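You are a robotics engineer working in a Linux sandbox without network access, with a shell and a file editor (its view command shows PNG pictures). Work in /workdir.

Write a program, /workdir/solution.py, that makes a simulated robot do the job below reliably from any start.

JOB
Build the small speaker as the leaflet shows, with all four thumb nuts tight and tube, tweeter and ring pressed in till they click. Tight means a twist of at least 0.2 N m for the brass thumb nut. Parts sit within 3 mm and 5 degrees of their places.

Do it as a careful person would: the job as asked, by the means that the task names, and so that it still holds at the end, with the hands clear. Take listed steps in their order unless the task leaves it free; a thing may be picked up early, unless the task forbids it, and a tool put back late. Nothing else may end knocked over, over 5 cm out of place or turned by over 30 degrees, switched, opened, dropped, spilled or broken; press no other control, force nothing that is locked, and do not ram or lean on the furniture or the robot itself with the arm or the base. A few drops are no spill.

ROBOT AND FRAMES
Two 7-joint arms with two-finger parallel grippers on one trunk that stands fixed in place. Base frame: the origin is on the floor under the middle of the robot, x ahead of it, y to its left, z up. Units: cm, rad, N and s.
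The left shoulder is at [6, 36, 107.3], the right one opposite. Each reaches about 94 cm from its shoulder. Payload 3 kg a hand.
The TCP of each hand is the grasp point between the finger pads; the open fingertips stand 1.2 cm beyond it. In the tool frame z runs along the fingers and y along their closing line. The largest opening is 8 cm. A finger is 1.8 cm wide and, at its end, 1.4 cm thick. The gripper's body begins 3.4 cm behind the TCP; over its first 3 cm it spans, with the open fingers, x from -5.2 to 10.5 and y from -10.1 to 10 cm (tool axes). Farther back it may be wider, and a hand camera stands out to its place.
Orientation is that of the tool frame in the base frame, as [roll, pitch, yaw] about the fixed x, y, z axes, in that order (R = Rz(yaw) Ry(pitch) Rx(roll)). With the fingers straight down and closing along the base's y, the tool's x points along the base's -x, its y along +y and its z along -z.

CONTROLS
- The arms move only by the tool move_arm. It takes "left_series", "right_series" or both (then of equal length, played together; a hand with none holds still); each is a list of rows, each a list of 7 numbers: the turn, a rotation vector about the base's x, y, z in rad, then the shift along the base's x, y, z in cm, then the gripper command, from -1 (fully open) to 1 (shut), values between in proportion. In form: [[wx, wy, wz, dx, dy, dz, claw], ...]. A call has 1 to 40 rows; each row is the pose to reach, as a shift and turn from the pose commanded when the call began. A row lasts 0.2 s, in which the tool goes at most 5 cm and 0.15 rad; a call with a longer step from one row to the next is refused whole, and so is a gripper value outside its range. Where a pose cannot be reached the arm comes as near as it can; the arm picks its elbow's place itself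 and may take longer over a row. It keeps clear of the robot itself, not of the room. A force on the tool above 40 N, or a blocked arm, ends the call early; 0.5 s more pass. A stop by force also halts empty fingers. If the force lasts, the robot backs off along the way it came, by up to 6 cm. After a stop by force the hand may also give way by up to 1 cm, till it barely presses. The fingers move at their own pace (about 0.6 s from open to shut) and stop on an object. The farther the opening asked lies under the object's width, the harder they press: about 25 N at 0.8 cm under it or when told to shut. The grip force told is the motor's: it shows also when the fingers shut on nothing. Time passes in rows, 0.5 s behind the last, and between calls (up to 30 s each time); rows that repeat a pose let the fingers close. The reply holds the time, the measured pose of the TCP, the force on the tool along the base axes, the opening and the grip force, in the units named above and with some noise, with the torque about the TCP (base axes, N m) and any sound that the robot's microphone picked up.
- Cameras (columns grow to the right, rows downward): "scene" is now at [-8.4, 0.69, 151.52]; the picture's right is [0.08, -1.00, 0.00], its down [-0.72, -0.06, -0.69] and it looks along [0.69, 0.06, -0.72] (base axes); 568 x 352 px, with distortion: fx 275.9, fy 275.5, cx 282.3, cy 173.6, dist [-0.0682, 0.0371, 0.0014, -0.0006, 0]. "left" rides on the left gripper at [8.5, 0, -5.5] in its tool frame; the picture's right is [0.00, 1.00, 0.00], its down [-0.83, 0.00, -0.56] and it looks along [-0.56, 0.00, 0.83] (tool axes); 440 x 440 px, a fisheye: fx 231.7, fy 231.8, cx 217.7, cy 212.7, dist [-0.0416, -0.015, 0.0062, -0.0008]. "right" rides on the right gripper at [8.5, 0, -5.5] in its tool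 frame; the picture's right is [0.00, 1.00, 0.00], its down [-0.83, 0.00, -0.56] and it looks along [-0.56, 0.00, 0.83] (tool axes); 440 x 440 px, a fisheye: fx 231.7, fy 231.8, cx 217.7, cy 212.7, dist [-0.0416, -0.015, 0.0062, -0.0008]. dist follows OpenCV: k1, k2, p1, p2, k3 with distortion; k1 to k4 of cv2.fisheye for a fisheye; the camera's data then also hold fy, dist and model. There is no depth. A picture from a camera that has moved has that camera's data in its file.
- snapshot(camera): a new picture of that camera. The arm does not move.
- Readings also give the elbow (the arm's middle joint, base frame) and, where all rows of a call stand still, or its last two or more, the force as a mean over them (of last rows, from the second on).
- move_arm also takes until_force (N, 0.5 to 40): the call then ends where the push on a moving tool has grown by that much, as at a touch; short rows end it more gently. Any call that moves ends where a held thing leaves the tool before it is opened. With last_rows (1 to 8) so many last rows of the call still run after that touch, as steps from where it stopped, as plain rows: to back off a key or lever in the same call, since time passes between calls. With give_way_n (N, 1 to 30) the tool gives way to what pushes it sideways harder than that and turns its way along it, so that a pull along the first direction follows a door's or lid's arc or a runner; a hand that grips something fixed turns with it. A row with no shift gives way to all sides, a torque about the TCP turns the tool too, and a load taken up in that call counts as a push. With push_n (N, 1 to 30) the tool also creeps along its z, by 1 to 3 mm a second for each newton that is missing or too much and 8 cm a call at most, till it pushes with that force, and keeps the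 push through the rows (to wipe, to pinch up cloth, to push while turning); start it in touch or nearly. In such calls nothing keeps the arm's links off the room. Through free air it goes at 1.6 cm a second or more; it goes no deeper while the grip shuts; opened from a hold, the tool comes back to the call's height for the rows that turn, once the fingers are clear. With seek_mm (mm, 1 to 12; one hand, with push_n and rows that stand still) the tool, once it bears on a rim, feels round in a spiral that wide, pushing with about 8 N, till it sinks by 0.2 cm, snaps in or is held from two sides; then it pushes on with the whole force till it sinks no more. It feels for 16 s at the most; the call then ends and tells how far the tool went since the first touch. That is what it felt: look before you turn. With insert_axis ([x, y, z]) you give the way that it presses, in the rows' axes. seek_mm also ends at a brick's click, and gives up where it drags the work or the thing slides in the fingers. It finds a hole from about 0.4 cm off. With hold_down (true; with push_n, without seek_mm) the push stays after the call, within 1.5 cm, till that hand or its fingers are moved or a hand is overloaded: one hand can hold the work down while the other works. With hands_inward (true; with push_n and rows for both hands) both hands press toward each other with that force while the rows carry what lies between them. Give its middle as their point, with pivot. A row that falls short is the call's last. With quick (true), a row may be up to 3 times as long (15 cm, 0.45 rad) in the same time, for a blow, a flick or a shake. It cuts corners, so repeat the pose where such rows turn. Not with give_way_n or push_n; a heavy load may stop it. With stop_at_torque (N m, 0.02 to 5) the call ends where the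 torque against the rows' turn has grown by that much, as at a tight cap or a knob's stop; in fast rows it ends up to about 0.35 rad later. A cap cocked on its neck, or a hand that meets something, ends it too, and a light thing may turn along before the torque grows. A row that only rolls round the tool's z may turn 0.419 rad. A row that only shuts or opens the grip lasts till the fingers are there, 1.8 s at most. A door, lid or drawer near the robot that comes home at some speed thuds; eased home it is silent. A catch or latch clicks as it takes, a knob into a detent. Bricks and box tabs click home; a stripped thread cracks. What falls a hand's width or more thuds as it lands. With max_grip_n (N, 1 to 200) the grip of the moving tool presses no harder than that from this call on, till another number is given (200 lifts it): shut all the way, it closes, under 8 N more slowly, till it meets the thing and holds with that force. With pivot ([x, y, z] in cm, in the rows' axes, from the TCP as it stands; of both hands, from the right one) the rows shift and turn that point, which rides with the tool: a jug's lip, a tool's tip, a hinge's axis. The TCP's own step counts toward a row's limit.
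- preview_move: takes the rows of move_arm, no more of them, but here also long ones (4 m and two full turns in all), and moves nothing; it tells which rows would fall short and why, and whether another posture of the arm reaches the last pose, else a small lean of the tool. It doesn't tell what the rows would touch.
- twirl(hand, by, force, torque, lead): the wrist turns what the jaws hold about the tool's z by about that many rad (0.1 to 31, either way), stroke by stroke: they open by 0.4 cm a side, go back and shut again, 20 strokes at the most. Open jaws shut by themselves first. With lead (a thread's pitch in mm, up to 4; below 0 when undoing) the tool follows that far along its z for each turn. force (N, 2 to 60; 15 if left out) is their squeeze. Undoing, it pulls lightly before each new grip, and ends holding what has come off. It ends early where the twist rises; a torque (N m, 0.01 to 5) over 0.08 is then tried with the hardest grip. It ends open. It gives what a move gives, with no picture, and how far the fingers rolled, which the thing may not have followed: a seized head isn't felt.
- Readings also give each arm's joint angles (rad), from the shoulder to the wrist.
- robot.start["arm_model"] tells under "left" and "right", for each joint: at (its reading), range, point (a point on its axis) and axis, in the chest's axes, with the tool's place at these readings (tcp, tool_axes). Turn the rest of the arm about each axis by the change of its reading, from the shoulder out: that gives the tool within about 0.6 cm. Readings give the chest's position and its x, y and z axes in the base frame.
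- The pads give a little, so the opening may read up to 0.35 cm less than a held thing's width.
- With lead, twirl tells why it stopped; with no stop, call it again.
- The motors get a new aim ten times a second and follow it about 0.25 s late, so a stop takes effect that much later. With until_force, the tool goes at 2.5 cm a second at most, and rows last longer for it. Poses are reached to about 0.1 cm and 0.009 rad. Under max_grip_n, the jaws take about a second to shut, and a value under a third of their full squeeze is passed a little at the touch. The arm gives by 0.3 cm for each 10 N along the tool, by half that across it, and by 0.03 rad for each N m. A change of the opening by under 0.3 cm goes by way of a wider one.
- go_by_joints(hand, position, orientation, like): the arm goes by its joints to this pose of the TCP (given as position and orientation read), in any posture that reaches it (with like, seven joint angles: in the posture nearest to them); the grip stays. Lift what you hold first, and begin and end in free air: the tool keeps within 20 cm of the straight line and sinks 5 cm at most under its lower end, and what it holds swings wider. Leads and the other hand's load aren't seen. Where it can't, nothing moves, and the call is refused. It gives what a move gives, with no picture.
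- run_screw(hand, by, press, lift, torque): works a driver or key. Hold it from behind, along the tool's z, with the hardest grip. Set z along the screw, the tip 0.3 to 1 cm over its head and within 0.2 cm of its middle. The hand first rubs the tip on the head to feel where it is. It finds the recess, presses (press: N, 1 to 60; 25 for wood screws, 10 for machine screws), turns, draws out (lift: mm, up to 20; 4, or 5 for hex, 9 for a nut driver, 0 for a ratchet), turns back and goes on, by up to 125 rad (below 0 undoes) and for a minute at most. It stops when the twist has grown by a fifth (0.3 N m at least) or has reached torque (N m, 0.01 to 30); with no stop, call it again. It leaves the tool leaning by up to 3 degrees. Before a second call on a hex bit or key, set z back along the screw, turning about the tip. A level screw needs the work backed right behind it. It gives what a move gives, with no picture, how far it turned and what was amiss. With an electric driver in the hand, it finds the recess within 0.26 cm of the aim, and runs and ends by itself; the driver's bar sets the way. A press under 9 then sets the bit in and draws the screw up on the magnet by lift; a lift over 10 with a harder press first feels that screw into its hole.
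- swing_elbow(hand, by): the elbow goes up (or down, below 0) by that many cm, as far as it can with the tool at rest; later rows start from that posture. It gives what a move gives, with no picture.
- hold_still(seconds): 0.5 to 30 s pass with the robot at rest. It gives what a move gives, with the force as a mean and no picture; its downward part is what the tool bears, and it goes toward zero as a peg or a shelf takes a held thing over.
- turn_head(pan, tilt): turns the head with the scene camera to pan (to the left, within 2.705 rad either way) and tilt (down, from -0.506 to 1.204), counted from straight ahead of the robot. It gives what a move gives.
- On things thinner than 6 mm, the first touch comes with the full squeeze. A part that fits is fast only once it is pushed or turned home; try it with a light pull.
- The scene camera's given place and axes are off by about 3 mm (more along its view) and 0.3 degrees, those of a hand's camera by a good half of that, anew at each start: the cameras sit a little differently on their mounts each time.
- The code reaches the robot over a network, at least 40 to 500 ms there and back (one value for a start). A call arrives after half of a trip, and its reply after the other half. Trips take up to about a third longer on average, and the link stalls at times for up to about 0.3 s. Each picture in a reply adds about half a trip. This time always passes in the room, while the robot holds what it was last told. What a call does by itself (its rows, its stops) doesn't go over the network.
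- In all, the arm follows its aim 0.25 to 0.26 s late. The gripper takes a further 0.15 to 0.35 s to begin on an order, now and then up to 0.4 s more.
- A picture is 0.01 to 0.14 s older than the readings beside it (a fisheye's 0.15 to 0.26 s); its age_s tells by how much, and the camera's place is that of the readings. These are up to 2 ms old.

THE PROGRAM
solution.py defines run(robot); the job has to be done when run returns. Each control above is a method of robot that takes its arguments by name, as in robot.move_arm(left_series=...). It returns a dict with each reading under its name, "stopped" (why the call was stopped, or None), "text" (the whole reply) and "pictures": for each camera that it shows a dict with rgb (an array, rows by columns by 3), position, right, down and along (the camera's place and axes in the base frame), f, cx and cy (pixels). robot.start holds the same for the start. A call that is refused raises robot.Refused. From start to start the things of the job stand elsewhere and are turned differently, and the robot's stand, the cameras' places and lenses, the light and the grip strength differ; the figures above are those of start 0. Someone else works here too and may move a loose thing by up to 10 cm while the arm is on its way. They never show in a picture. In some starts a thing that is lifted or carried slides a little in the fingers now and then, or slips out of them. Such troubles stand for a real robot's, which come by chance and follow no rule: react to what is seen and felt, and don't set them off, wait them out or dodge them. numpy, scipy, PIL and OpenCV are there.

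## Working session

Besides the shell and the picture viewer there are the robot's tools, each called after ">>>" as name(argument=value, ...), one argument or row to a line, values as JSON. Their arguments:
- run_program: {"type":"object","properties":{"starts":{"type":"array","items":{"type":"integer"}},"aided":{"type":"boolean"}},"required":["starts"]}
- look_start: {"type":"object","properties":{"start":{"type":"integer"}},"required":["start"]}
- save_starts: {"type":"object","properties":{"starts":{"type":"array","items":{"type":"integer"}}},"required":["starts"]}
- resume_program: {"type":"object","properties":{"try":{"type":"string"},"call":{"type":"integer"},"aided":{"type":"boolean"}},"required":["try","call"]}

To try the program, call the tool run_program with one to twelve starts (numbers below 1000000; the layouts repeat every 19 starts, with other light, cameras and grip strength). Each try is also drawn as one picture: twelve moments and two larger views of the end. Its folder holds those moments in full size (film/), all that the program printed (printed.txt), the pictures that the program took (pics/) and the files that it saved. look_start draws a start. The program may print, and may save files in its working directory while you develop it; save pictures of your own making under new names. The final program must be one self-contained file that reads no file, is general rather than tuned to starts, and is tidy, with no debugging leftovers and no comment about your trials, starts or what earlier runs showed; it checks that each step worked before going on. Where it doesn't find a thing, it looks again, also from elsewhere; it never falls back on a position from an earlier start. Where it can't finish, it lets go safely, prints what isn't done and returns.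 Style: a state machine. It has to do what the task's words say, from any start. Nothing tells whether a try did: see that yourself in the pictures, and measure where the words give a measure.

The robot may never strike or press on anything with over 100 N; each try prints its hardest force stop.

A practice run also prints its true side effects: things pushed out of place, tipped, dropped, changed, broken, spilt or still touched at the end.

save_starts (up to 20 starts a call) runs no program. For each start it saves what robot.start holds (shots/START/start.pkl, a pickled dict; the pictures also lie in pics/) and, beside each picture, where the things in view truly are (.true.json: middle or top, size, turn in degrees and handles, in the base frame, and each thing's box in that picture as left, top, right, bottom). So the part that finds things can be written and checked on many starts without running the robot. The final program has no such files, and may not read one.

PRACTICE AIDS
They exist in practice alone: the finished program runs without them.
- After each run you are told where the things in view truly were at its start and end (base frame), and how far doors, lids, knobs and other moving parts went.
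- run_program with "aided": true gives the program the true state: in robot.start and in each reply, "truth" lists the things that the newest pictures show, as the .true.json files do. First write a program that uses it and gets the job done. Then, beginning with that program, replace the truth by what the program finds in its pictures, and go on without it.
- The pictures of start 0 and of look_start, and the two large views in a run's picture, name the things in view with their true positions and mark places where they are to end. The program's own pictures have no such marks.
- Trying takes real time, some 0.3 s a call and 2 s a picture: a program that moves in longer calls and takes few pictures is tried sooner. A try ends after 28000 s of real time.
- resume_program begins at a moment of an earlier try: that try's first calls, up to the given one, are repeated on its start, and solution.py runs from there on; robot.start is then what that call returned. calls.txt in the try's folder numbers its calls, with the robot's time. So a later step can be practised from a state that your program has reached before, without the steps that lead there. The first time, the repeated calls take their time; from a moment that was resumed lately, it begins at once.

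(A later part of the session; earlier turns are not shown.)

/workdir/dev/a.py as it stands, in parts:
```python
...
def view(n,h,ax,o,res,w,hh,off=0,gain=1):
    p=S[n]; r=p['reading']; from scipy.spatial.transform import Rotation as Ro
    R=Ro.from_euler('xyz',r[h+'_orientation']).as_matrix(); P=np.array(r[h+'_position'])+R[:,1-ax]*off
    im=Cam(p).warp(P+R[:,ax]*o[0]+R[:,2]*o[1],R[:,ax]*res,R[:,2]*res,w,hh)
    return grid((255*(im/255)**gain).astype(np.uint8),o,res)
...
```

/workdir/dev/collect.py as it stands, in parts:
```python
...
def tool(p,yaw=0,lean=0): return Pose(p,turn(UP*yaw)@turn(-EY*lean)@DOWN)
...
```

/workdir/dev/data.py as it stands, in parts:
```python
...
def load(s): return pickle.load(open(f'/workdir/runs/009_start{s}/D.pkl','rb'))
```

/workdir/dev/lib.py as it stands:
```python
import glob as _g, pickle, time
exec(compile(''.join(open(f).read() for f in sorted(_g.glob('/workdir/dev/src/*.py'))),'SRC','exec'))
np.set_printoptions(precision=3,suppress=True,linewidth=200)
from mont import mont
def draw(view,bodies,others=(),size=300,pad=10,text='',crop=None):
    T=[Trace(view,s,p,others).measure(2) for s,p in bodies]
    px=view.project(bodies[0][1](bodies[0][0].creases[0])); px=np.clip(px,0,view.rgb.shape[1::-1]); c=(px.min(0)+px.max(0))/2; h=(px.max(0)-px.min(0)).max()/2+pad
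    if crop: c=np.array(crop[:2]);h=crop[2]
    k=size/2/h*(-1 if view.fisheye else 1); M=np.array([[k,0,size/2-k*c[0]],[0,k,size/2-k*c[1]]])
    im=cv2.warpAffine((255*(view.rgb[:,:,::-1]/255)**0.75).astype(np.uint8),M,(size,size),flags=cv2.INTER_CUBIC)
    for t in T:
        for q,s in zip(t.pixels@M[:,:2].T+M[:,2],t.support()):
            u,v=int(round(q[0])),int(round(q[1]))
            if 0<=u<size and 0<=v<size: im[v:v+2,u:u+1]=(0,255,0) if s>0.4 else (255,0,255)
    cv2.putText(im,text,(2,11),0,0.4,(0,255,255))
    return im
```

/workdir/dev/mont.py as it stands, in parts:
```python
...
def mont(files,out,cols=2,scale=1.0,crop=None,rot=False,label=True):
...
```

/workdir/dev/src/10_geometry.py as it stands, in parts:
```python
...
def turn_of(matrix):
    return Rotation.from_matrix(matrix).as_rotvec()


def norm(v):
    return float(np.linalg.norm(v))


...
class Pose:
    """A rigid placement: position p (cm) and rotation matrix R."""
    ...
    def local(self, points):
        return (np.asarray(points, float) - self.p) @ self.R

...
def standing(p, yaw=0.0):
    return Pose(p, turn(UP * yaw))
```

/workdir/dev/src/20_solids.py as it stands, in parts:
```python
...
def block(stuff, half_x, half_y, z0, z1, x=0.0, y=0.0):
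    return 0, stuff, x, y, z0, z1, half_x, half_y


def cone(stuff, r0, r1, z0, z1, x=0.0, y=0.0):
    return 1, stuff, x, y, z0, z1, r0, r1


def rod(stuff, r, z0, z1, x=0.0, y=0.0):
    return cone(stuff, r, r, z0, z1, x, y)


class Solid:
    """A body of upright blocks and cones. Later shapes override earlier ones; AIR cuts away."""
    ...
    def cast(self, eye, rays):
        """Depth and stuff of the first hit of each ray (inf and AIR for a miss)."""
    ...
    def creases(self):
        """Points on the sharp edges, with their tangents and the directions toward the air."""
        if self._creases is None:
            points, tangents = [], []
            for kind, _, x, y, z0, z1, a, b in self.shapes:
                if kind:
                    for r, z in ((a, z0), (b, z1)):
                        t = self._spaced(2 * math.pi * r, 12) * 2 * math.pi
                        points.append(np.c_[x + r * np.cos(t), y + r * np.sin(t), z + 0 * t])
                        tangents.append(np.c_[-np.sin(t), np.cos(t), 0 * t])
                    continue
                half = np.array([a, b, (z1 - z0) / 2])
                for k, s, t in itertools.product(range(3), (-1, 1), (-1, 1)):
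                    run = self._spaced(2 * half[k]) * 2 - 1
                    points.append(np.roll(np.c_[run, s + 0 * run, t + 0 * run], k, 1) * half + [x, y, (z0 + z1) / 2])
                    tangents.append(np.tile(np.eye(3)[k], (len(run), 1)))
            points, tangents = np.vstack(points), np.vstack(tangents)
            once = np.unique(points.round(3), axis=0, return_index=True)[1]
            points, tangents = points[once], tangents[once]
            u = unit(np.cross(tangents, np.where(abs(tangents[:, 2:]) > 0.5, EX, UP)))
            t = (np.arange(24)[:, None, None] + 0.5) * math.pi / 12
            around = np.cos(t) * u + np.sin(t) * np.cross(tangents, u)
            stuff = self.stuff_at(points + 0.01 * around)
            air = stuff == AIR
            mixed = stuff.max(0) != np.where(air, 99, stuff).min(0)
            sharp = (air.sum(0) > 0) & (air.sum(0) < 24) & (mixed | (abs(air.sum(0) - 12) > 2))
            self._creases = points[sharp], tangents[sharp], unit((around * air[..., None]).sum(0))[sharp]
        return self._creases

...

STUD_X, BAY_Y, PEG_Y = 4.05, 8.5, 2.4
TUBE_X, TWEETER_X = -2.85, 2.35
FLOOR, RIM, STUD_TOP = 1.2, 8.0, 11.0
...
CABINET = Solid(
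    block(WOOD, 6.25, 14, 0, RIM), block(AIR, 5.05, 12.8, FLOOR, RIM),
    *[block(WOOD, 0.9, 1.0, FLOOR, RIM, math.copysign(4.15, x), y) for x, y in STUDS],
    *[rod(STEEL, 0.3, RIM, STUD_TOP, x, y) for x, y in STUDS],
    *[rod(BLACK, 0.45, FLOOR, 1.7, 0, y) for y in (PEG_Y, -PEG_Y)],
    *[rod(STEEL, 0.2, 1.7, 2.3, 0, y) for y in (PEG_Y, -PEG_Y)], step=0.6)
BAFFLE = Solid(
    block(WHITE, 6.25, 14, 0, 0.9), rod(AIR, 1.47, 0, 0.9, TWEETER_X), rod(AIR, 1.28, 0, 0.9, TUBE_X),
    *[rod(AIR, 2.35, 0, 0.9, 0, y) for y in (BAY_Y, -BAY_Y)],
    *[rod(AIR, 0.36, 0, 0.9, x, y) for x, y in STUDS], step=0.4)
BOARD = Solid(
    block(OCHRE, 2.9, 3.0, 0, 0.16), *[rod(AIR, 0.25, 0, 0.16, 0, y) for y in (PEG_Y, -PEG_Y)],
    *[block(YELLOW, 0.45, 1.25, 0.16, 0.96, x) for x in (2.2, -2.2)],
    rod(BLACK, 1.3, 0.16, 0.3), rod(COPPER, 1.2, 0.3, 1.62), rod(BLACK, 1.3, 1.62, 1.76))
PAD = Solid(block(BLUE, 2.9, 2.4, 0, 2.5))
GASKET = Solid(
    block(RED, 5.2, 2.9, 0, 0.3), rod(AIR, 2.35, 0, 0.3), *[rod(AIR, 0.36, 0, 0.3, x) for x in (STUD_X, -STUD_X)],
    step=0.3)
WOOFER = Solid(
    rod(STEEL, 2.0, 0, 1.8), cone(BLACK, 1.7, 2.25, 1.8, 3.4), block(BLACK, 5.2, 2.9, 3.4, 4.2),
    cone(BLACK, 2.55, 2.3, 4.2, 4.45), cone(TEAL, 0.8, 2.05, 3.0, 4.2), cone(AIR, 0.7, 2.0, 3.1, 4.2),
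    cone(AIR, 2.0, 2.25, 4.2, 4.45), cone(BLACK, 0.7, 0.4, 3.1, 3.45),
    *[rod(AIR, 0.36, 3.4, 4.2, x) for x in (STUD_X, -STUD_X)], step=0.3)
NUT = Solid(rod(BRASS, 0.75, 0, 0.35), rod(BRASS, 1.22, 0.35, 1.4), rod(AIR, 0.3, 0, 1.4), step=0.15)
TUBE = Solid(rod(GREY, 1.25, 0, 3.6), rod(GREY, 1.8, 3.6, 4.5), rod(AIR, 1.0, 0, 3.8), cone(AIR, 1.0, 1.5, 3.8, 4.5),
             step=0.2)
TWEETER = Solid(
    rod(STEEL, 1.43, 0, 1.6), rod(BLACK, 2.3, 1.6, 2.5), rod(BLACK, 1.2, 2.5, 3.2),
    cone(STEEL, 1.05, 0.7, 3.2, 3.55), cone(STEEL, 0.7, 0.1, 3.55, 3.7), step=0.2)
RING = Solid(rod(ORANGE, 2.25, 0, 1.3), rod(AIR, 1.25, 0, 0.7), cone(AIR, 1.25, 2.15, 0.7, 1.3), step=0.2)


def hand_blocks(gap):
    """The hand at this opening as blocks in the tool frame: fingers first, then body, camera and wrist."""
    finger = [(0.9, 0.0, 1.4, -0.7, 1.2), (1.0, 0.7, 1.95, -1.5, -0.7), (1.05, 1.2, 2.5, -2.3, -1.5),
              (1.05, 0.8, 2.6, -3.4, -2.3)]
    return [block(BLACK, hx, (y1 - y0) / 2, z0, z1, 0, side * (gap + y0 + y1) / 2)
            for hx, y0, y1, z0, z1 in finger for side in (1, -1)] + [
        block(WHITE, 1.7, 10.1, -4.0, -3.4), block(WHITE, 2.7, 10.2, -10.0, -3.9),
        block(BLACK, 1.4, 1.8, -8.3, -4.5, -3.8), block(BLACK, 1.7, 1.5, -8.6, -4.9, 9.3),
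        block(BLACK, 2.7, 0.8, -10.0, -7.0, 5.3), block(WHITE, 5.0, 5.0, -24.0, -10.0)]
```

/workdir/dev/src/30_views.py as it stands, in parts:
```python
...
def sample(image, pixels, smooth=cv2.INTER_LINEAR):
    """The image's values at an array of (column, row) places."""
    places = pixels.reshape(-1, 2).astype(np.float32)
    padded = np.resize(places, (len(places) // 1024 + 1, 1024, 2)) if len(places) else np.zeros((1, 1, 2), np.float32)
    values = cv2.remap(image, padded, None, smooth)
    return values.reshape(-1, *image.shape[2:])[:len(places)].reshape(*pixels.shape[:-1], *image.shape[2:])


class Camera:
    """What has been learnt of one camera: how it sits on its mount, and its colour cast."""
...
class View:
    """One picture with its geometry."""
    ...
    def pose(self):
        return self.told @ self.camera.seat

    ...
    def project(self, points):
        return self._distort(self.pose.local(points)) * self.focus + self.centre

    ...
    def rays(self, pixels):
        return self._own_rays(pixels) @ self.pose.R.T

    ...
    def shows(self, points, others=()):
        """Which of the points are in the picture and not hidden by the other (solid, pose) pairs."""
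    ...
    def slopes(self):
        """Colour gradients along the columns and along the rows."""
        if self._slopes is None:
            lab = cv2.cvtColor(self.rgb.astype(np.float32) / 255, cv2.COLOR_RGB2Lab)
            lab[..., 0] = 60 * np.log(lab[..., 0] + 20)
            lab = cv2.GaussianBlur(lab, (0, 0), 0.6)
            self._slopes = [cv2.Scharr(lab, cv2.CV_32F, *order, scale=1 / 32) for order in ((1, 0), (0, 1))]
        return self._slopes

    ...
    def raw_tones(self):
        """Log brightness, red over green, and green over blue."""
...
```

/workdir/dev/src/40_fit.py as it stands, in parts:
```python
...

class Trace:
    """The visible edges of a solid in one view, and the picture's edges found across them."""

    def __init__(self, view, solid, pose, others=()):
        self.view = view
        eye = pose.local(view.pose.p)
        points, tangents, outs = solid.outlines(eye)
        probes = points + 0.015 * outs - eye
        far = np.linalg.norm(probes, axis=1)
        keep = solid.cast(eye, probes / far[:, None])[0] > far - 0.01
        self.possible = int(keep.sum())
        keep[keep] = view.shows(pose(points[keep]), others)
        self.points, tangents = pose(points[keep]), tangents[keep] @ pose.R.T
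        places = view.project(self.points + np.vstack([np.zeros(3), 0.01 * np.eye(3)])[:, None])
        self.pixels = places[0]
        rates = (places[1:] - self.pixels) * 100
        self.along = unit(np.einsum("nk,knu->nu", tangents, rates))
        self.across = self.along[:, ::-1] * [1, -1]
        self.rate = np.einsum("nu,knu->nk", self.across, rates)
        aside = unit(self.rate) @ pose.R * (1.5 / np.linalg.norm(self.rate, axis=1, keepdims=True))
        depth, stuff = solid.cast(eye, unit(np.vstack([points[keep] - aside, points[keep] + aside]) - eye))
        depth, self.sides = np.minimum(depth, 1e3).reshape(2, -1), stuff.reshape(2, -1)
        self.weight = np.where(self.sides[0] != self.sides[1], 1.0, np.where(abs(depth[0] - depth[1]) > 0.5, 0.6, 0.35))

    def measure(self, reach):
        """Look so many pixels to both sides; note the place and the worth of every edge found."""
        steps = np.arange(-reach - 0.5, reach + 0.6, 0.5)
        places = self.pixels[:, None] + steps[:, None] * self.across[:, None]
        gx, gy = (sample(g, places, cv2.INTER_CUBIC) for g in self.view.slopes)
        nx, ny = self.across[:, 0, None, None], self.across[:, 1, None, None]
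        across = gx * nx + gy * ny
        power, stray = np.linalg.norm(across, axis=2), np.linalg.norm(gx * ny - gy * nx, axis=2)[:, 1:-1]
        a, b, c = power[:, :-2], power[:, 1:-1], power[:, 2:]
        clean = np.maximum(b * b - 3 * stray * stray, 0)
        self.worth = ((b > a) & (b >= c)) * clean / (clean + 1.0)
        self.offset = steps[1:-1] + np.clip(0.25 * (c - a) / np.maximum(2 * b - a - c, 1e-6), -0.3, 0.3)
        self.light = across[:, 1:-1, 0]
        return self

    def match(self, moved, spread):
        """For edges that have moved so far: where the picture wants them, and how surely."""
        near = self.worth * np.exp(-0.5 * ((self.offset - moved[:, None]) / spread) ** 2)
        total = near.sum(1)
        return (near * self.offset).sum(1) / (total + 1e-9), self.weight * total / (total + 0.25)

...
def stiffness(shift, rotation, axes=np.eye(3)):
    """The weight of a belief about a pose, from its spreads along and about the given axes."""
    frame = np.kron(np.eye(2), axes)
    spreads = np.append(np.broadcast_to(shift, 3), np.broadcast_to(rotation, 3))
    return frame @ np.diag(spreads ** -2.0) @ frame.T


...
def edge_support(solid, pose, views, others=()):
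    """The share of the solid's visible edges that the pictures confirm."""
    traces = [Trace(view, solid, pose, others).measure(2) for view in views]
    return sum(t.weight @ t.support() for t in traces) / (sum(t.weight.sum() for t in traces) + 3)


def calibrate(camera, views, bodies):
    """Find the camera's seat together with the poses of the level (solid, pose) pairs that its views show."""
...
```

View /tmp/m.png

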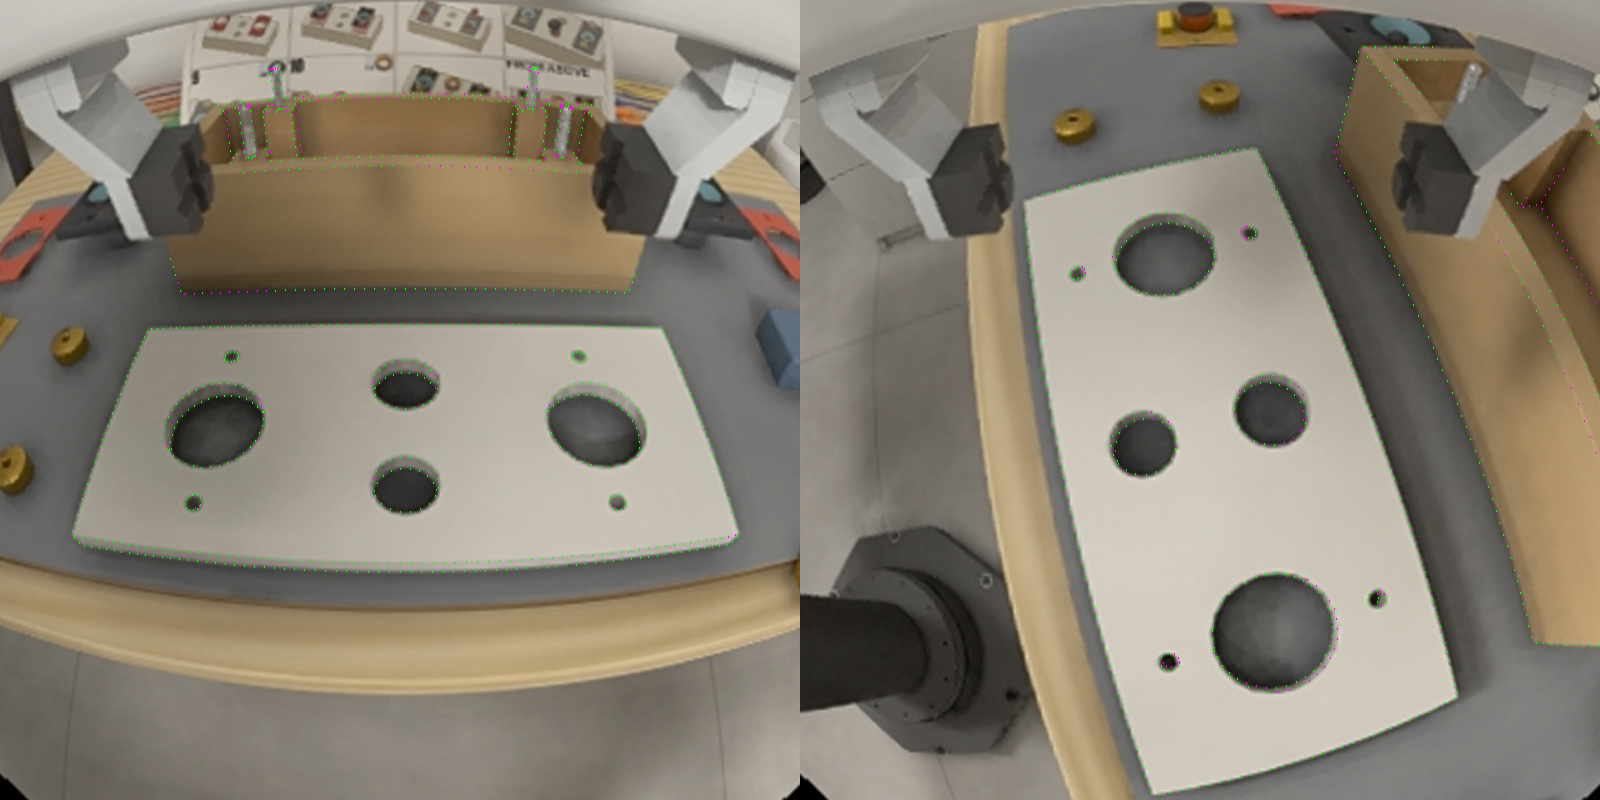

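>>> run_program(
  starts=[0],
  aided=true,
)

```text
start 0: the program ran to its end; ended at 37 s after 27 calls; force stops 0; side effects: none; picture: runs/010_start0/film.png
truly, at the start (base frame, cm): open speaker cabinet middle [76.5, 7.3, 79.3], turned -90.0 degrees; crossover board middle [66.1, 37.7, 74.7], turned 79.0 degrees; speaker baffle middle [59.0, 7.3, 74.9], turned -90.0 degrees; damping pad middle [73.0, 48.5, 74.7], turned -139.0 degrees; fibre gasket middle [77.5, 39.8, 74.6], turned -90.0 degrees; small woofer middle [78.0, 28.8, 76.0], turned -87.0 degrees; damping pad middle [64.1, -17.7, 75.0], turned -7.0 degrees; fibre gasket middle [77.5, -25.2, 74.6], turned -90.0 degrees; small woofer middle [78.0, -14.2, 76.0], turned -93.0 degrees; brass thumb nut middle [64.9, 27.2, 74.5], turned -178.0 degrees; brass thumb nut middle [56.0, 27.2, 74.5], turned 44.0 degrees; brass thumb nut middle [67.8, -32.1, 73.7], turned 35.0 degrees; brass thumb nut middle [50.5, -12.2, 73.9], turned 152.0 degrees; dome tweeter middle [58.0, -33.8, 74.8], turned -24.0 degrees; waveguide ring middle [74.6, -32.0, 74.2], turned 2.0 degrees; bass tube middle [87.1, 35.3, 76.0], turned -168.0 degrees
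truly, at the end (base frame, cm): open speaker cabinet middle [76.5, 7.3, 79.3], turned -90.0 degrees; crossover board middle [66.1, 37.7, 74.7], turned 79.0 degrees; speaker baffle middle [59.0, 7.3, 74.9], turned -90.0 degrees; damping pad middle [73.0, 48.5, 74.7], turned -139.0 degrees; fibre gasket middle [77.5, 39.8, 74.6], turned -90.0 degrees; small woofer middle [78.0, 28.8, 76.0], turned -87.0 degrees; damping pad middle [64.1, -17.7, 75.0], turned -7.0 degrees; fibre gasket middle [77.5, -25.2, 74.6], turned -90.0 degrees; small woofer middle [78.0, -14.2, 76.0], turned -93.0 degrees; brass thumb nut middle [64.9, 27.2, 74.5], turned -178.0 degrees; brass thumb nut middle [56.0, 27.2, 74.5], turned 44.0 degrees; brass thumb nut middle [67.8, -32.1, 73.7], turned 35.0 degrees; brass thumb nut middle [50.5, -12.2, 73.9], turned 152.0 degrees; dome tweeter middle [58.0, -33.8, 74.8], turned -24.0 degrees; waveguide ring middle [74.6, -32.0, 74.2], turned 2.0 degrees; bass tube middle [87.1, 35.3, 76.0], turned -168.0 degrees
1.6 [48.64, 0.34, 103.57] [-3.138, -0.002, -2.64] [ 48.611   0.294 103.554] [-3.137 -0.001 -2.64 ] [0.02, 0.01, 107.3] [0. 0.]
2.7 [48.62, 0.33, 103.57] [-3.138, 0.0, -2.642] [ 48.6     0.285 103.559] [-3.137 -0.    -2.641] [0.02, 0.01, 107.3] [-0.002  0.422]
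4.9 [48.62, 0.33, 103.57] [-3.138, 0.0, -2.642] [ 48.6     0.285 103.559] [-3.137 -0.    -2.641] [0.02, 0.01, 107.3] [-0.02   0.441]
8.1 [48.62, 0.33, 103.57] [-3.138, 0.0, -2.642] [ 48.6     0.285 103.559] [-3.137 -0.    -2.641] [0.02, 0.01, 107.3] [-0.001  0.421]
13.9 [49.0, 0.27, 103.57] [-3.138, 0.0, -2.642] [ 48.96    0.215 103.57 ] [-3.137 -0.    -2.642] [0.02, 0.01, 107.3] [0. 0.]
15.1 [48.98, 0.28, 103.58] [-3.138, 0.0, -2.642] [ 48.952   0.226 103.583] [-3.137  0.    -2.642] [0.02, 0.01, 107.3] [-0.09  -0.168]
17.2 [48.98, 0.28, 103.58] [-3.138, 0.0, -2.642] [ 48.951   0.216 103.582] [-3.137  0.    -2.641] [0.02, 0.01, 107.3] [-0.102 -0.16 ]
20.4 [48.98, 0.28, 103.58] [-3.138, 0.0, -2.642] [ 48.951   0.216 103.582] [-3.137  0.    -2.641] [0.02, 0.01, 107.3] [-0.083 -0.177]
26.2 [48.85, 0.37, 103.6] [-3.138, 0.0, -2.642] [ 48.843   0.324 103.573] [-3.137  0.    -2.642] [0.02, 0.01, 107.3] [0. 0.]
27.4 [48.85, 0.37, 103.6] [-3.138, 0.0, -2.642] [ 48.843   0.324 103.583] [-3.137  0.    -2.642] [0.02, 0.01, 107.3] [-0.001 -0.047]
29.5 [48.85, 0.37, 103.6] [-3.138, 0.0, -2.642] [ 48.843   0.324 103.573] [-3.137  0.    -2.642] [0.02, 0.01, 107.3] [ 0.003 -0.025]
32.7 [48.85, 0.37, 103.6] [-3.138, 0.0, -2.642] [ 48.843   0.324 103.573] [-3.137  0.    -2.642] [0.02, 0.01, 107.3] [ 0.012 -0.041]
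```

```bash
cd /workdir/dev; cat > b.py <<'E'
from lib import *; from data import *
C=pickle.load(open('cal.pkl','rb')); DD={s:[p for p in load(s) if p['tag']=='calib'] for s in ST}
for g in (1.0,1.5,2.2):
  o=[];rr=[]
  for (s,h) in C:
    P=DD[s][5*(h=='right'):][:5]
    cam=Camera(); cam.seat=Pose(*C[s,h][:2]); B=[(S,Pose(*q)) for S,q in zip((CABINET,BAFFLE),C[s,h][2])]; bb=[]
    for p in P[1:4]:
        v=View(p,cam,8.0); im=cv2.GaussianBlur(40/g*(v.rgb.astype(np.float32)/128)**g,(0,0),0.6)
        v._slopes=[cv2.Scharr(im, cv2.CV_32F, *order, scale=1 / 32) for order in ((1, 0), (0, 1))]
        t=Trace(v,*B[1],B[:1]).measure(3)
        J=np.c_[t.across,np.sum(t.across*(t.pixels-t.pixels.mean(0)),1)/100,np.sum(t.along*(t.pixels-t.pixels.mean(0)),1)/100]
        w,su=t.match(np.zeros(len(J)),0.8); su=su*(t.weight==1)
        k=np.abs(t.offset-w[:,None]).argmin(1); li=t.light[np.arange(len(k)),k]; J=np.c_[J,np.tanh(li/1)]
        x=np.linalg.lstsq(J*su[:,None],w*su,rcond=None)[0]; bb.append(x[4]); rr.append(np.sqrt(np.average((w-J@x)**2,weights=su)))
    o.append(np.mean(bb))
  print(g,np.round(o,2),np.mean(rr))
E
python b.py
```

```text
1.0 [0.19 0.22 0.22 0.23 0.24 0.24 0.25 0.09 0.1  0.14 0.15 0.21 0.25 0.15 0.11 0.23 0.12 0.26 0.2  0.21 0.23 0.2  0.1  0.14] 0.2906824690609297
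1.5 [0.32 0.33 0.33 0.34 0.33 0.34 0.34 0.26 0.28 0.3  0.3  0.33 0.34 0.3  0.3  0.33 0.28 0.36 0.32 0.33 0.34 0.33 0.27 0.29] 0.28434326187955733
2.2 [0.47 0.46 0.44 0.45 0.42 0.46 0.45 0.46 0.48 0.46 0.48 0.45 0.45 0.47 0.51 0.45 0.47 0.47 0.46 0.46 0.46 0.47 0.47 0.47] 0.2750166844853415
```

```bash
cd /workdir/dev; cat > ed.py <<'E'
import glob
def sub(a,b,n=1):
    hit=[f for f in glob.glob('/workdir/dev/src/*.py') if a in open(f).read()]
    assert len(hit)>=1,('NOT FOUND',a[:70])
    tot=sum(open(f).read().count(a) for f in hit); assert n==0 or tot==n,('COUNT',tot,a[:70])
    for f in hit: s=open(f).read().replace(a,b); open(f,'w').write(s)
def span(a,z,b):
    hit=[f for f in glob.glob('/workdir/dev/src/*.py') if a in open(f).read()]
    assert len(hit)==1,('FILES',hit,a[:70]); s=open(hit[0]).read(); assert s.count(a)==1,('MANY',a[:70])
    i=s.index(a); j=s.index(z,i+len(a)) if z else len(s); open(hit[0],'w').write(s[:i]+b+s[j:])
E
python - <<'E'
from ed import *
span('''        """Colour gradients along''','''        return self._slopes''','''        """Gradients of linear light along the columns and the rows, and the light itself."""
        if self._slopes is None:
            light = cv2.GaussianBlur((self.rgb.astype(np.float32) / 255) ** 2.2, (0, 0), 0.6)
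            light = cv2.transform(light, np.array([[0.35, 0.5, 0.15], [1, -1, 0], [0.5, 0.5, -1]]))
            self._slopes = [cv2.Scharr(light, cv2.CV_32F, *order, scale=1 / 32) for order in ((1, 0), (0, 1))]
            self._slopes.append(light[..., 0] + 0.01)
''')
sub("gx, gy = (sample(g","gx, gy, light = (sample(g")
sub("clean = np.maximum(b * b - 3 * stray * stray, 0)","clean = np.maximum(b * b - 3 * stray * stray, 0) * 900 / light[:, 1:-1].clip(0.01) ** 1.5")
sub("        self.light = across[:, 1:-1, 0]\n","        self.light = across[:, 1:-1, 0] / light[:, 1:-1]\n")
E
cat > cal.py <<'E'
from lib import *; from data import *
out={}; E=[]; RR=[]
for s in ST:
    D=load(s); T=D[0]['truth']
    for h,P in (('left',[p for p in D if p['tag']=='calib'][:5]),('right',[p for p in D if p['tag']=='calib'][5:])):
        cam=Camera(); V=[View(p,cam,8.0) for p in P]; V=[v for v,p in zip(V,P) if norm(v.tool.p-p['goal'][0])<0.5]
        B=[(S,standing([*t['centre'][:2],t['foot_top_z'][0]],math.radians(t['yaw']+90))) for S,n in((CABINET,'cabinet'),(BAFFLE,'baffle')) for t in T if n in t['name']]
        Q=calibrate(cam,V,B); E.append([*(Q[0].p-B[0][1].p),*(Q[1].p-B[1][1].p),*cam.seat.p,*turn_of(cam.seat.R)*57.3])
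        out[s,h]=(cam.seat.p,cam.seat.R,[(q.p,q.R) for q in Q])
        for k,(S,q) in enumerate(zip((CABINET,BAFFLE),Q)):
          for v in V:
            t=Trace(v,S,q).measure(3); w,su=t.match(np.zeros(len(t.points)),1.0); j=np.abs(t.offset-w[:,None]).argmin(1)
            RR.append(np.c_[np.full(len(w),k),q.local(t.points),t.rate@q.R,w,su,t.light[np.arange(len(j)),j]])
print(np.mean(E,0),np.std(E,0),sep='\n'); pickle.dump(out,open('cal.pkl','wb'))
RR=np.vstack(RR)
def dims(S,R):
    P,G,w,su,li=R[:,1:4],R[:,4:7],R[:,7],R[:,8],R[:,9]; cols=[np.tanh(li*5)]; N=[]
    for k,(kind,st,x,y,z0,z1,a,b) in enumerate(S.shapes):
        d=P-[x,y,0]; inz=(d[:,2]>z0-1e-3)&(d[:,2]<z1+1e-3)
        if kind:
            f=(d[:,2]-z0)/(z1-z0); r=np.hypot(d[:,0],d[:,1])+1e-9; on=inz&(abs(r-a-(b-a)*f)<1e-3); gr=(G[:,0]*d[:,0]+G[:,1]*d[:,1])/r
            ca,cb=(on*gr,0*gr) if a==b else (on*gr*(1-f),on*gr*f)
        else:
            ins=inz&(abs(d[:,0])<a+1e-3)&(abs(d[:,1])<b+1e-3); oa=ins&(abs(abs(d[:,0])-a)<1e-3); ob=ins&(abs(abs(d[:,1])-b)<1e-3); on=oa|ob
            ca,cb=oa*G[:,0]*np.sign(d[:,0]),ob*G[:,1]*np.sign(d[:,1])
        cols+=[on*G[:,0]*(x!=0),on*G[:,1]*(y!=0),on*G[:,2]*(abs(d[:,2]-z0)<1e-3),on*G[:,2]*(abs(d[:,2]-z1)<1e-3),ca,cb]; N.append(su[on].sum())
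    A=np.array(cols).T; x=np.linalg.solve((A.T*su)@A+np.eye(A.shape[1])*np.r_[0,np.ones(A.shape[1]-1)*300],(A.T*su)@w)
    print('bias',x[0].round(2),'rms',np.sqrt(np.average(w**2,weights=su)).round(2),np.sqrt(np.average((w-A@x)**2,weights=su)).round(2))
    for k,s in enumerate(S.shapes): print(' ',k,s[1],int(N[k]),' '.join('%.2f'%q for q in np.array(s[2:])+x[1+6*k:7+6*k]))
if __name__=='__main__': dims(CABINET,RR[RR[:,0]==0]); dims(BAFFLE,RR[RR[:,0]==1])
E
python cal.py
```

```text
[ 0.075 -0.025 -0.061  0.002 -0.017 -0.059  0.048  0.019 -0.021 -0.023  0.045 -0.017]
[0.037 0.049 0.065 0.037 0.05  0.059 0.084 0.109 0.186 0.075 0.116 0.106]
bias 0.17 rms 0.64 0.51
  0 1 8310 0.00 0.00 0.03 8.00 6.24 14.04
  1 0 2964 0.00 0.00 1.20 8.00 5.09 12.82
  2 1 676 4.20 8.52 1.08 8.02 0.89 0.99
  3 1 289 -4.19 8.52 1.20 8.01 0.86 0.99
  4 1 694 4.17 -8.52 1.10 8.03 0.88 0.99
  5 1 274 -4.19 -8.51 1.20 8.02 0.86 1.00
  6 2 529 4.08 8.52 7.93 10.95 0.24 0.30
  7 2 897 -4.15 8.46 7.99 11.05 0.26 0.30
  8 2 525 4.06 -8.50 8.01 10.99 0.26 0.30
  9 2 888 -4.14 -8.47 7.97 11.06 0.25 0.30
  10 4 444 0.00 2.40 1.14 1.62 0.51 0.45
  11 4 458 0.00 -2.42 1.15 1.60 0.51 0.45
  12 2 303 0.00 2.40 1.80 2.30 0.19 0.20
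  13 2 305 0.00 -2.42 1.79 2.29 0.19 0.20
bias 0.51 rms 0.51 0.3
  0 3 17368 0.00 0.00 0.05 0.92 6.29 14.06
  1 0 1986 2.37 0.00 0.11 0.88 1.50 1.47
  2 0 1503 -2.90 0.00 0.04 0.89 1.31 1.28
  3 0 3153 0.00 8.51 0.05 0.87 2.34 2.35
  4 0 3172 0.00 -8.51 0.07 0.87 2.34 2.35
  5 0 659 4.09 8.52 0.06 0.89 0.31 0.36
  6 0 604 -4.11 8.52 -0.08 0.89 0.32 0.36
  7 0 658 4.09 -8.52 0.06 0.89 0.31 0.36
  8 0 590 -4.11 -8.51 -0.06 0.89 0.32 0.36SRC:444: RuntimeWarning: invalid value encountered in divide
```

```bash
cd /workdir/dev; python - <<'E'
from ed import *
sub("        self.light = across[:, 1:-1, 0] / light[:, 1:-1]\n","        self.light = across[:, 1:-1, 0] / light\n        self.offset -= EDGE_BIAS * np.tanh(5 * self.light)\n")
sub("        clean = np.maximum(b * b - 3 * stray * stray, 0) * 900 / light[:, 1:-1].clip(0.01) ** 1.5","        light = light[:, 1:-1].clip(0.01)\n        clean = np.maximum(b * b - 3 * stray * stray, 0) * 900 / light ** 1.5")
sub("class Trace:","EDGE_BIAS = 0.25  # pixels by which an edge seems to lie toward its bright side\n\n\nclass Trace:")
sub("4.05, 8.5, 2.4","4.1, 8.5, 2.4"); sub("-2.85, 2.35","-2.9, 2.37")
sub("block(WOOD, 0.9, 1.0, FLOOR, RIM, math.copysign(4.15, x)","block(WOOD, 0.875, 1.0, FLOOR, RIM, math.copysign(4.175, x)")
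sub("0.45, FLOOR, 1.7,","0.5, FLOOR, 1.6,"); sub("0.2, 1.7, 2.3","0.2, 1.6, 2.3")
sub("AIR, 1.47, 0","AIR, 1.52, 0"); sub("AIR, 1.28, 0","AIR, 1.33, 0"); sub("AIR, 2.35, 0","AIR, 2.37, 0",2); sub("AIR, 0.36,","AIR, 0.35,",3)
E
python cal.py | head -2
cat > parts.py <<'E'
from lib import *; from data import *
C=pickle.load(open('cal.pkl','rb'))
K={'crossover':BOARD,'pad':PAD,'gasket':GASKET,'woofer':WOOFER,'nut':NUT,'tweeter':TWEETER,'ring':RING,'tube':TUBE}
def cases(ST=ST):
    for s in ST:
        D=load(s); cams={}
        for h in ('left','right'):
            cams[h]=Camera(); cams[h].seat=Pose(*C[s,h][:2])
        cy=C[s,'left'][2][0][0][1]
        if 'balance' in globals():
            for i,h in enumerate(cams): balance(cams[h],[View(p,cams[h],8.0) for p in D if p['tag']=='calib'][5*i:5*i+5],Pose(*C[s,h][2][1]))
        P=[p for p in D if p['tag'][0]=='part']
        for a,b in zip(P[::2],P[1::2]):
            _,n,c=a['tag']; h='left' if c[1]>cy else 'right'
            t=[t for t in b['truth'] if t['name']==n and norm(np.array(t['centre'])-c)<0.3]
            if not t: continue
            k=[k for k in K if k in n.split()][0]
            yield s,h,k,t[0],[View(a,cams[h],8.0),View(b,cams[h],8.0)],[(S,Pose(*q)) for S,q in zip((CABINET,BAFFLE),C[s,h][2])]
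if __name__=='__main__':
    src=open('cal.py').read(); exec(src[src.index('def dims'):src.index("if __name__")])
    RR={k:[] for k in K}; E={k:[] for k in K}; L=[]; FP={}
    for s,h,k,t,V,O in cases():
        if t['tilt']>1: continue
        S=K[k]; p0=standing([*t['centre'][:2],t['foot_top_z'][0]],math.radians(t['yaw']+90))
        q=fit(S,p0,V,O,stiffness((1,1,0.003),(0.001,0.001,0.3)),reaches=(4,2.5,2)); E[k].append([*(q.p-p0.p),edge_support(S,q,V,O)]); FP[s,k,tuple(t['centre'])]=(q.p,q.R)
        if s==41 and len(L)<16 and k not in [l[0] for l in L]: L+=[(k,draw(V[1],[(S,q)],O,400))]
        for v in V:
            t=Trace(v,S,q,O).measure(4); w,su=t.match(np.zeros(len(t.points)),1.3); j=np.abs(t.offset-w[:,None]).argmin(1)
            RR[k].append(np.c_[0*w,q.local(t.points),t.rate@q.R,w,su,t.light[np.arange(len(j)),j]])
    for k in K: print(k,np.mean(E[k],0),np.std(E[k],0)); dims(K[k],np.vstack(RR[k]))
    mont([l[1] for l in L],'/tmp/m.png',4); pickle.dump(FP,open('fp.pkl','wb'))
E
sed -i 's/np.r_\[0,np.ones/np.r_[1e9,np.ones/' cal.py; python parts.py
```

```text
[ 0.047 -0.028 -0.066  0.003 -0.015 -0.047  0.048  0.014  0.012 -0.024  0.047 -0.018]
[0.039 0.046 0.065 0.037 0.049 0.064 0.082 0.112 0.196 0.077 0.089 0.106]
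crossover [0.008 0.004 0.    0.64 ] [0.057 0.046 0.001 0.076]
bias 0.0 rms 0.64 0.56
  0 11 1234 0.00 0.00 0.07 0.11 2.89 3.00
  1 0 169 0.00 2.40 0.06 0.10 0.24 0.25
  2 0 164 0.00 -2.41 0.07 0.12 0.25 0.25
  3 12 310 2.20 0.00 0.29 0.95 0.44 1.25
  4 12 383 -2.22 0.00 0.27 0.95 0.46 1.26
  5 4 369 0.00 0.00 0.16 0.31 1.28 1.30
  6 13 177 0.00 0.00 0.38 1.62 1.22 1.20
  7 4 517 0.00 0.00 1.75 1.81 1.31 1.30
pad [ 0.055  0.011 -0.     0.343] [0.055 0.079 0.    0.046]
bias 0.0 rms 1.08 0.91
  0 5 2702 0.00 0.00 -0.00 2.37 2.88 2.38
gasket [-0.006 -0.01  -0.002  0.708] [0.057 0.037 0.001 0.067]
bias -0.0 rms 0.74 0.45
  0 6 5440 0.00 0.00 0.16 0.25 5.19 2.88
  1 0 2417 0.00 0.00 0.17 0.23 2.38 2.37
  2 0 434 4.09 0.00 0.16 0.24 0.36 0.35
  3 0 596 -4.10 0.00 0.17 0.23 0.38 0.35
woofer [ 0.05  -0.005 -0.     0.507] [0.044 0.044 0.001 0.043]
bias -0.0 rms 0.75 0.59
  0 2 18 0.00 0.00 0.00 1.80 2.02 2.00
  1 4 0 0.00 0.00 1.80 3.40 1.70 2.25
  2 4 4663 0.00 0.00 3.46 4.18 5.20 2.89
  3 4 841 0.00 0.00 4.21 4.49 2.56 2.25
  4 7 0 0.00 0.00 3.00 4.20 0.80 2.05
  5 0 1927 0.00 0.00 3.16 4.19 0.71 2.03
  6 0 1951 0.00 0.00 4.19 4.48 2.03 2.20
  7 4 485 0.00 0.00 3.16 3.48 0.71 0.42
  8 0 272 4.11 0.00 3.38 4.20 0.37 0.35
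  9 0 317 -4.11 0.00 3.41 4.19 0.38 0.35
nut [-0.031  0.004 -0.001  0.683] [0.049 0.051 0.    0.075]
bias 0.0 rms 0.66 0.58
  0 8 0 0.00 0.00 0.00 0.35 0.75 0.75
  1 8 4057 0.00 0.00 0.34 1.36 1.20 1.22
  2 0 368 0.00 0.00 -0.07 1.43 0.30 0.30
tweeter [ 0.022 -0.002 -0.001  0.59 ] [0.051 0.042 0.001 0.056]
bias 0.0 rms 0.69 0.59
  0 2 8 0.00 0.00 0.02 1.60 1.39 1.43
  1 4 1596 0.00 0.00 1.65 2.44 2.30 2.30
  2 4 388 0.00 0.00 2.58 3.15 1.21 1.20
  3 2 550 0.00 0.00 3.19 3.55 1.02 0.72
  4 2 0 0.00 0.00 3.55 3.70 0.70 0.10
ring [-0.043 -0.007 -0.001  0.562] [0.052 0.036 0.    0.043]
bias 0.0 rms 0.93 0.56
  0 9 1475 0.00 0.00 0.08 1.27 2.23 2.25
  1 0 550 0.00 0.00 -0.01 0.67 1.36 1.25
  2 0 391 0.00 0.00 0.67 1.30 1.21 2.15
tube [-0.028  0.028 -0.001  0.474] [0.048 0.063 0.    0.047]
bias -0.0 rms 0.79 0.68
  0 10 343 0.00 0.00 0.10 3.60 1.26 1.25
  1 10 1042 0.00 0.00 3.60 4.46 1.78 1.80
  2 0 27 0.00 0.00 0.01 3.80 1.04 1.00
  3 0 121 0.00 0.00 3.80 4.54 1.00 1.53
```

View /tmp/m.png

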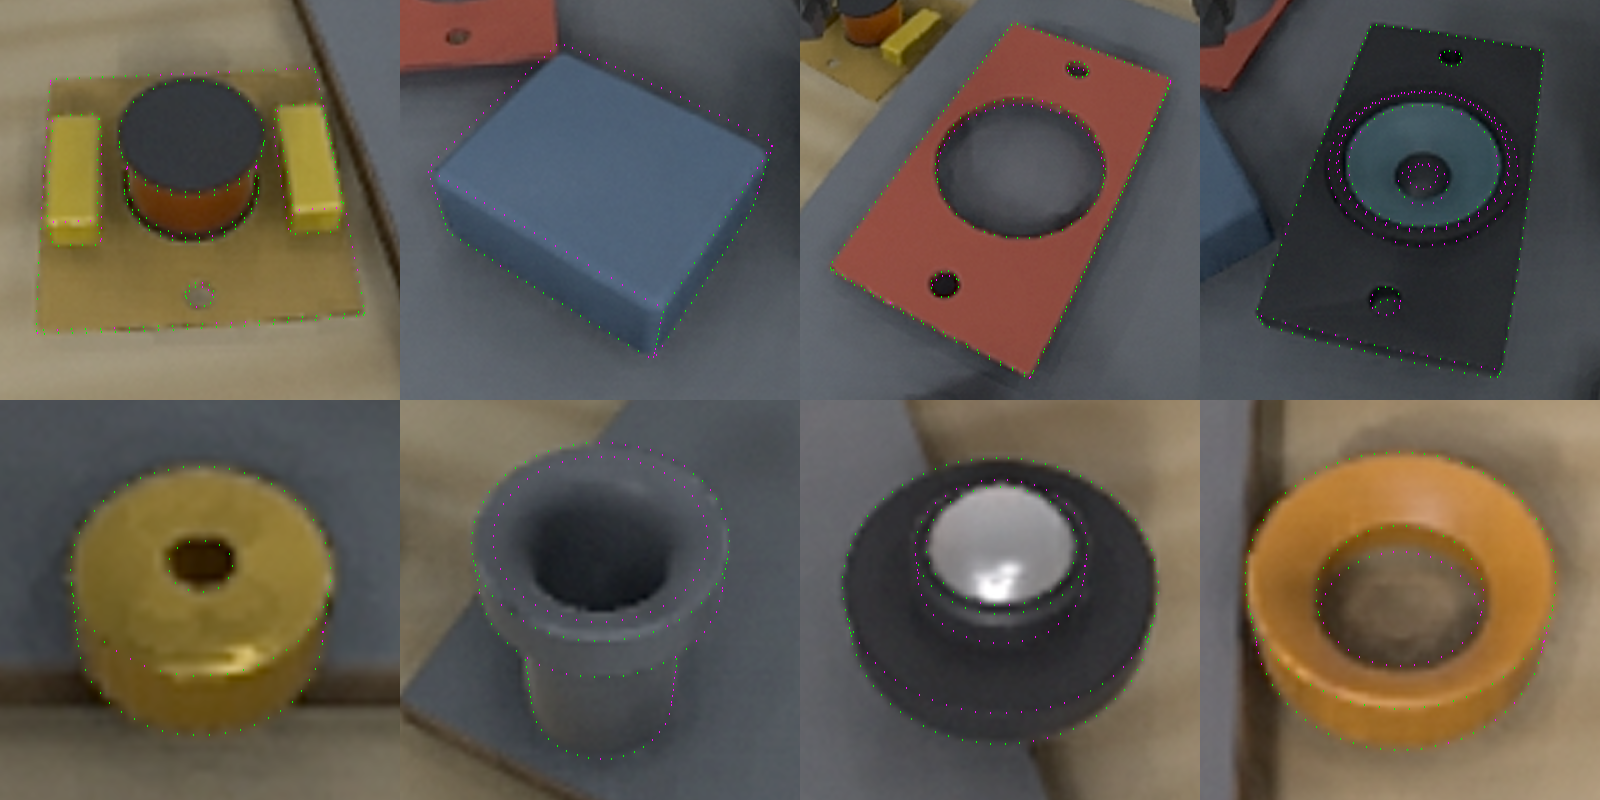

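```bash
cd /workdir/dev; python - <<'E'
from ed import *
sub('''def rod(stuff''','''def curve(stuff, r0, r1, z0, z1):
    """A cone that stands for a rounded surface: its rims are no edges."""
    return 2, stuff, 0.0, 0.0, z0, z1, r0, r1


def rod(stuff''')
sub("for r, z in ((a, z0), (b, z1)):","for r, z in ((a, z0), (b, z1)) if kind == 1 else ():")
span("BOARD = Solid(","\n\ndef hand_blocks",'''BOARD = Solid(
    block(OCHRE, 2.9, 3.0, 0, 0.14), *[rod(AIR, 0.24, 0, 0.14, 0, y) for y in (PEG_Y, -PEG_Y)],
    *[block(YELLOW, 0.45, 1.25, 0.14, 0.96, x) for x in (2.2, -2.2)],
    rod(BLACK, 1.3, 0.14, 0.3), rod(COPPER, 1.2, 0.3, 1.7), rod(BLACK, 1.3, 1.7, 1.83))
PAD = Solid(block(BLUE, 2.85, 2.35, 0, 2.42), step=0.3)
GASKET = Solid(
    block(RED, 5.2, 2.89, 0, 0.25), rod(AIR, 2.39, 0, 0.25), *[rod(AIR, 0.36, 0, 0.25, x) for x in (STUD_X, -STUD_X)],
    step=0.3)
WOOFER = Solid(
    rod(STEEL, 2.0, 0, 1.8), curve(BLACK, 1.7, 2.25, 1.8, 3.4), block(BLACK, 5.2, 2.9, 3.4, 4.2),
    curve(BLACK, 2.55, 2.3, 4.2, 4.42), curve(TEAL, 0.8, 2.08, 3.0, 4.2), cone(AIR, 0.7, 2.03, 3.15, 4.2),
    curve(AIR, 2.03, 2.25, 4.2, 4.42), curve(BLACK, 0.7, 0.3, 3.15, 3.5),
    *[rod(AIR, 0.36, 3.4, 4.2, x) for x in (STUD_X, -STUD_X)], step=0.3)
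NUT = Solid(rod(BRASS, 0.75, 0, 0.35), rod(BRASS, 1.2, 0.35, 1.38), rod(AIR, 0.3, 0, 1.38), step=0.15)
TUBE = Solid(
    rod(GREY, 1.27, 0, 3.6), rod(GREY, 1.79, 3.6, 4.47), rod(AIR, 1.02, 0, 3.8), curve(AIR, 1.02, 1.5, 3.8, 4.47),
    step=0.2)
TWEETER = Solid(
    rod(STEEL, 1.45, 0, 1.6), rod(BLACK, 2.3, 1.6, 2.45), rod(BLACK, 1.22, 2.45, 3.15),
    cone(STEEL, 1.03, 0.99, 3.15, 3.21), curve(STEEL, 0.99, 0.7, 3.21, 3.52), curve(STEEL, 0.7, 0.1, 3.52, 3.7),
    step=0.2)
RING = Solid(rod(ORANGE, 2.24, 0, 1.28), rod(AIR, 1.32, 0, 0.65), curve(AIR, 1.32, 2.15, 0.65, 1.28), step=0.2)
''')
sub('''        self.weight = np.where(self.sides[0] != self.sides[1], 1.0, np.where(abs(depth[0] - depth[1]) > 0.5, 0.6, 0.35))
''','''        plain = np.where(abs(depth[0] - depth[1]) > 0.5, 0.6, 0.35) * np.where(self.sides[0] == BLACK, 0.4, 1.0)
        self.weight = np.where(self.sides[0] != self.sides[1], 1.0, plain)
''')
sub("(1.5 / np.linalg.norm(self.rate, axis=1, keepdims=True))","1.5 / (np.linalg.norm(self.rate, axis=1, keepdims=True) + 1e-6)")
E
cat >> src/40_fit.py <<'E'
def balance(camera, views, baffle):
    """Learn the camera's colour cast from the white baffle."""
    spots = baffle([(x, y, 0.9) for x in (-5, -2, 2, 5) for y in (-12.5, -5, -3, 3, 5, 12.5)])
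    tones = np.vstack([sample(view.raw_tones, view.project(spots))[view.shows(spots)] for view in views])
    if len(tones) > 10:
        camera.white = (np.median(tones, 0) - BAFFLE_TONE) * [0.5, 1, 1]


E
sed -i 's/^def balance/BAFFLE_TONE = np.array([5.25, 0.02, 0.06])\n\n\ndef balance/' src/40_fit.py
python parts.py | grep '\['
cat > b.py <<'E'
from parts import *
FP=pickle.load(open('fp.pkl','rb')); import collections; M=collections.defaultdict(list); W={}
N='AIR WOOD STEEL WHITE BLACK BLUE RED TEAL BRASS ORANGE GREY OCHRE YELLOW COPPER FELT PINE'.split()
g=np.stack(np.meshgrid(np.arange(0,440,4.),np.arange(0,440,4.)),-1)
for s,h,k,t,V,O in cases():
    W[s,h]=V[0].camera.white
    if t['tilt']>1: continue
    q=Pose(*FP[s,k,tuple(t['centre'])])
    for v in V:
        r=v.rays(g.reshape(-1,2)); lab=np.zeros(len(r),int); dep=np.full(len(r),np.inf)
        P=O[0][1].local(v.pose.p+r*((73.4-v.pose.p[2])/r[:,2:])); near=np.linalg.norm((O[0][1](P)-q.p)[:,:2],axis=1)<K[k].radius+2.5
        lab[near&(abs(P[:,1])<36)&(P[:,0]>-24)&(P[:,0]<8)]=FELT; lab[near&(abs(P[:,1])>39.5)&(abs(P[:,1])<45)&(P[:,0]>-27)]=PINE
        for S,p in O+[(K[k],q)]:
            d,m=S.cast(p.local(v.pose.p),r@p.R); lab[d<dep]=m[d<dep]; dep=np.minimum(d,dep)
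        lab=lab.reshape(110,110); lab[(ndimage.maximum_filter(lab,2)!=ndimage.minimum_filter(lab,2))|(v.free[::4,::4]==0)]=0
        for m in np.unique(lab)[1:]:
            x=(v.raw_tones[::4,::4]-v.camera.white)[lab==m]; M[m].append(x[np.random.permutation(len(x))[:100]])
print(np.mean(list(W.values()),0),np.std(list(W.values()),0))
for m in sorted(M):
    x=np.vstack(M[m]); q=np.percentile(x,[3,16,50,84,97],axis=0); print(N[m],len(x),*q.T.round(2))
E
python b.py
```

```text
crossover [0.004 0.005 0.    0.658] [0.058 0.045 0.002 0.078]
pad [-0.036 -0.006 -0.001  0.504] [0.044 0.042 0.    0.078]
gasket [ 0.009 -0.009 -0.     0.784] [0.056 0.039 0.002 0.06 ]
woofer [ 0.043 -0.006 -0.     0.654] [0.045 0.044 0.002 0.061]
nut [-0.026  0.003 -0.     0.703] [0.049 0.051 0.    0.065]
tweeter [ 0.036 -0.002 -0.     0.717] [0.049 0.043 0.001 0.063]
ring [-0.034 -0.01  -0.001  0.709] [0.048 0.037 0.001 0.055]
tube [-0.021  0.027 -0.     0.578] [0.05  0.062 0.    0.054]
[ 0.005  0.    -0.004] [0.038 0.033 0.029]
WOOD 18626 [3.82 4.12 4.42 4.96 5.11] [0.04 0.18 0.19 0.21 0.25] [0.06 0.33 0.35 0.38 0.41]
STEEL 830 [4.47 4.76 4.94 5.08 5.43] [-0.01 -0.    0.01  0.02  0.07] [-0.    0.01  0.02  0.04  0.11]
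WHITE 10466 [4.3  5.05 5.25 5.35 5.43] [0.01 0.02 0.02 0.03 0.03] [0.05 0.06 0.06 0.07 0.07]
BLACK 7723 [3.47 3.64 3.79 3.92 4.07] [-0.03 -0.01  0.    0.02  0.04] [-0.02 -0.01  0.    0.02  0.06]
BLUE 4200 [3.95 4.19 4.34 4.43 4.48] [-0.21 -0.2  -0.19 -0.18 -0.16] [-0.17 -0.17 -0.16 -0.15 -0.13]
RED 4800 [4.31 4.45 4.54 4.64 4.72] [0.67 0.77 0.79 0.8  0.81] [0.18 0.23 0.25 0.26 0.27]
TEAL 4764 [3.97 4.14 4.34 4.53 4.66] [-0.31 -0.3  -0.28 -0.25 -0.2 ] [-0.06 -0.05 -0.04 -0.03 -0.03]
BRASS 3421 [4.01 4.49 4.72 4.87 5.07] [0.19 0.23 0.25 0.26 0.39] [0.59 0.85 0.96 1.01 1.19]
ORANGE 1880 [4.45 4.62 4.82 5.   5.14] [0.33 0.4  0.45 0.48 0.49] [0.43 0.63 0.88 1.02 1.12]
GREY 2000 [3.29 3.61 4.29 4.53 4.64] [-0.03 -0.02 -0.01  0.03  0.08] [-0.03 -0.02 -0.01  0.04  0.13]
OCHRE 1400 [4.28 4.5  4.63 4.74 4.84] [0.18 0.23 0.24 0.25 0.25] [0.42 0.59 0.66 0.71 0.78]
YELLOW 523 [4.53 4.77 4.91 5.01 5.08] [0.16 0.18 0.19 0.19 0.2 ] [0.78 0.97 1.11 1.22 1.28]
COPPER 69 [3.96 3.99 4.09 4.18 4.27] [0.5  0.61 0.71 0.74 0.77] [0.61 0.74 1.   1.16 1.38]
FELT 21651 [3.8  4.14 4.4  4.54 4.63] [-0.03 -0.03 -0.02 -0.    0.09] [-0.02 -0.02 -0.01  0.    0.03]
PINE 10494 [4.33 4.66 4.85 5.   5.11] [0.12 0.13 0.14 0.16 0.19] [0.27 0.29 0.31 0.34 0.36]
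```

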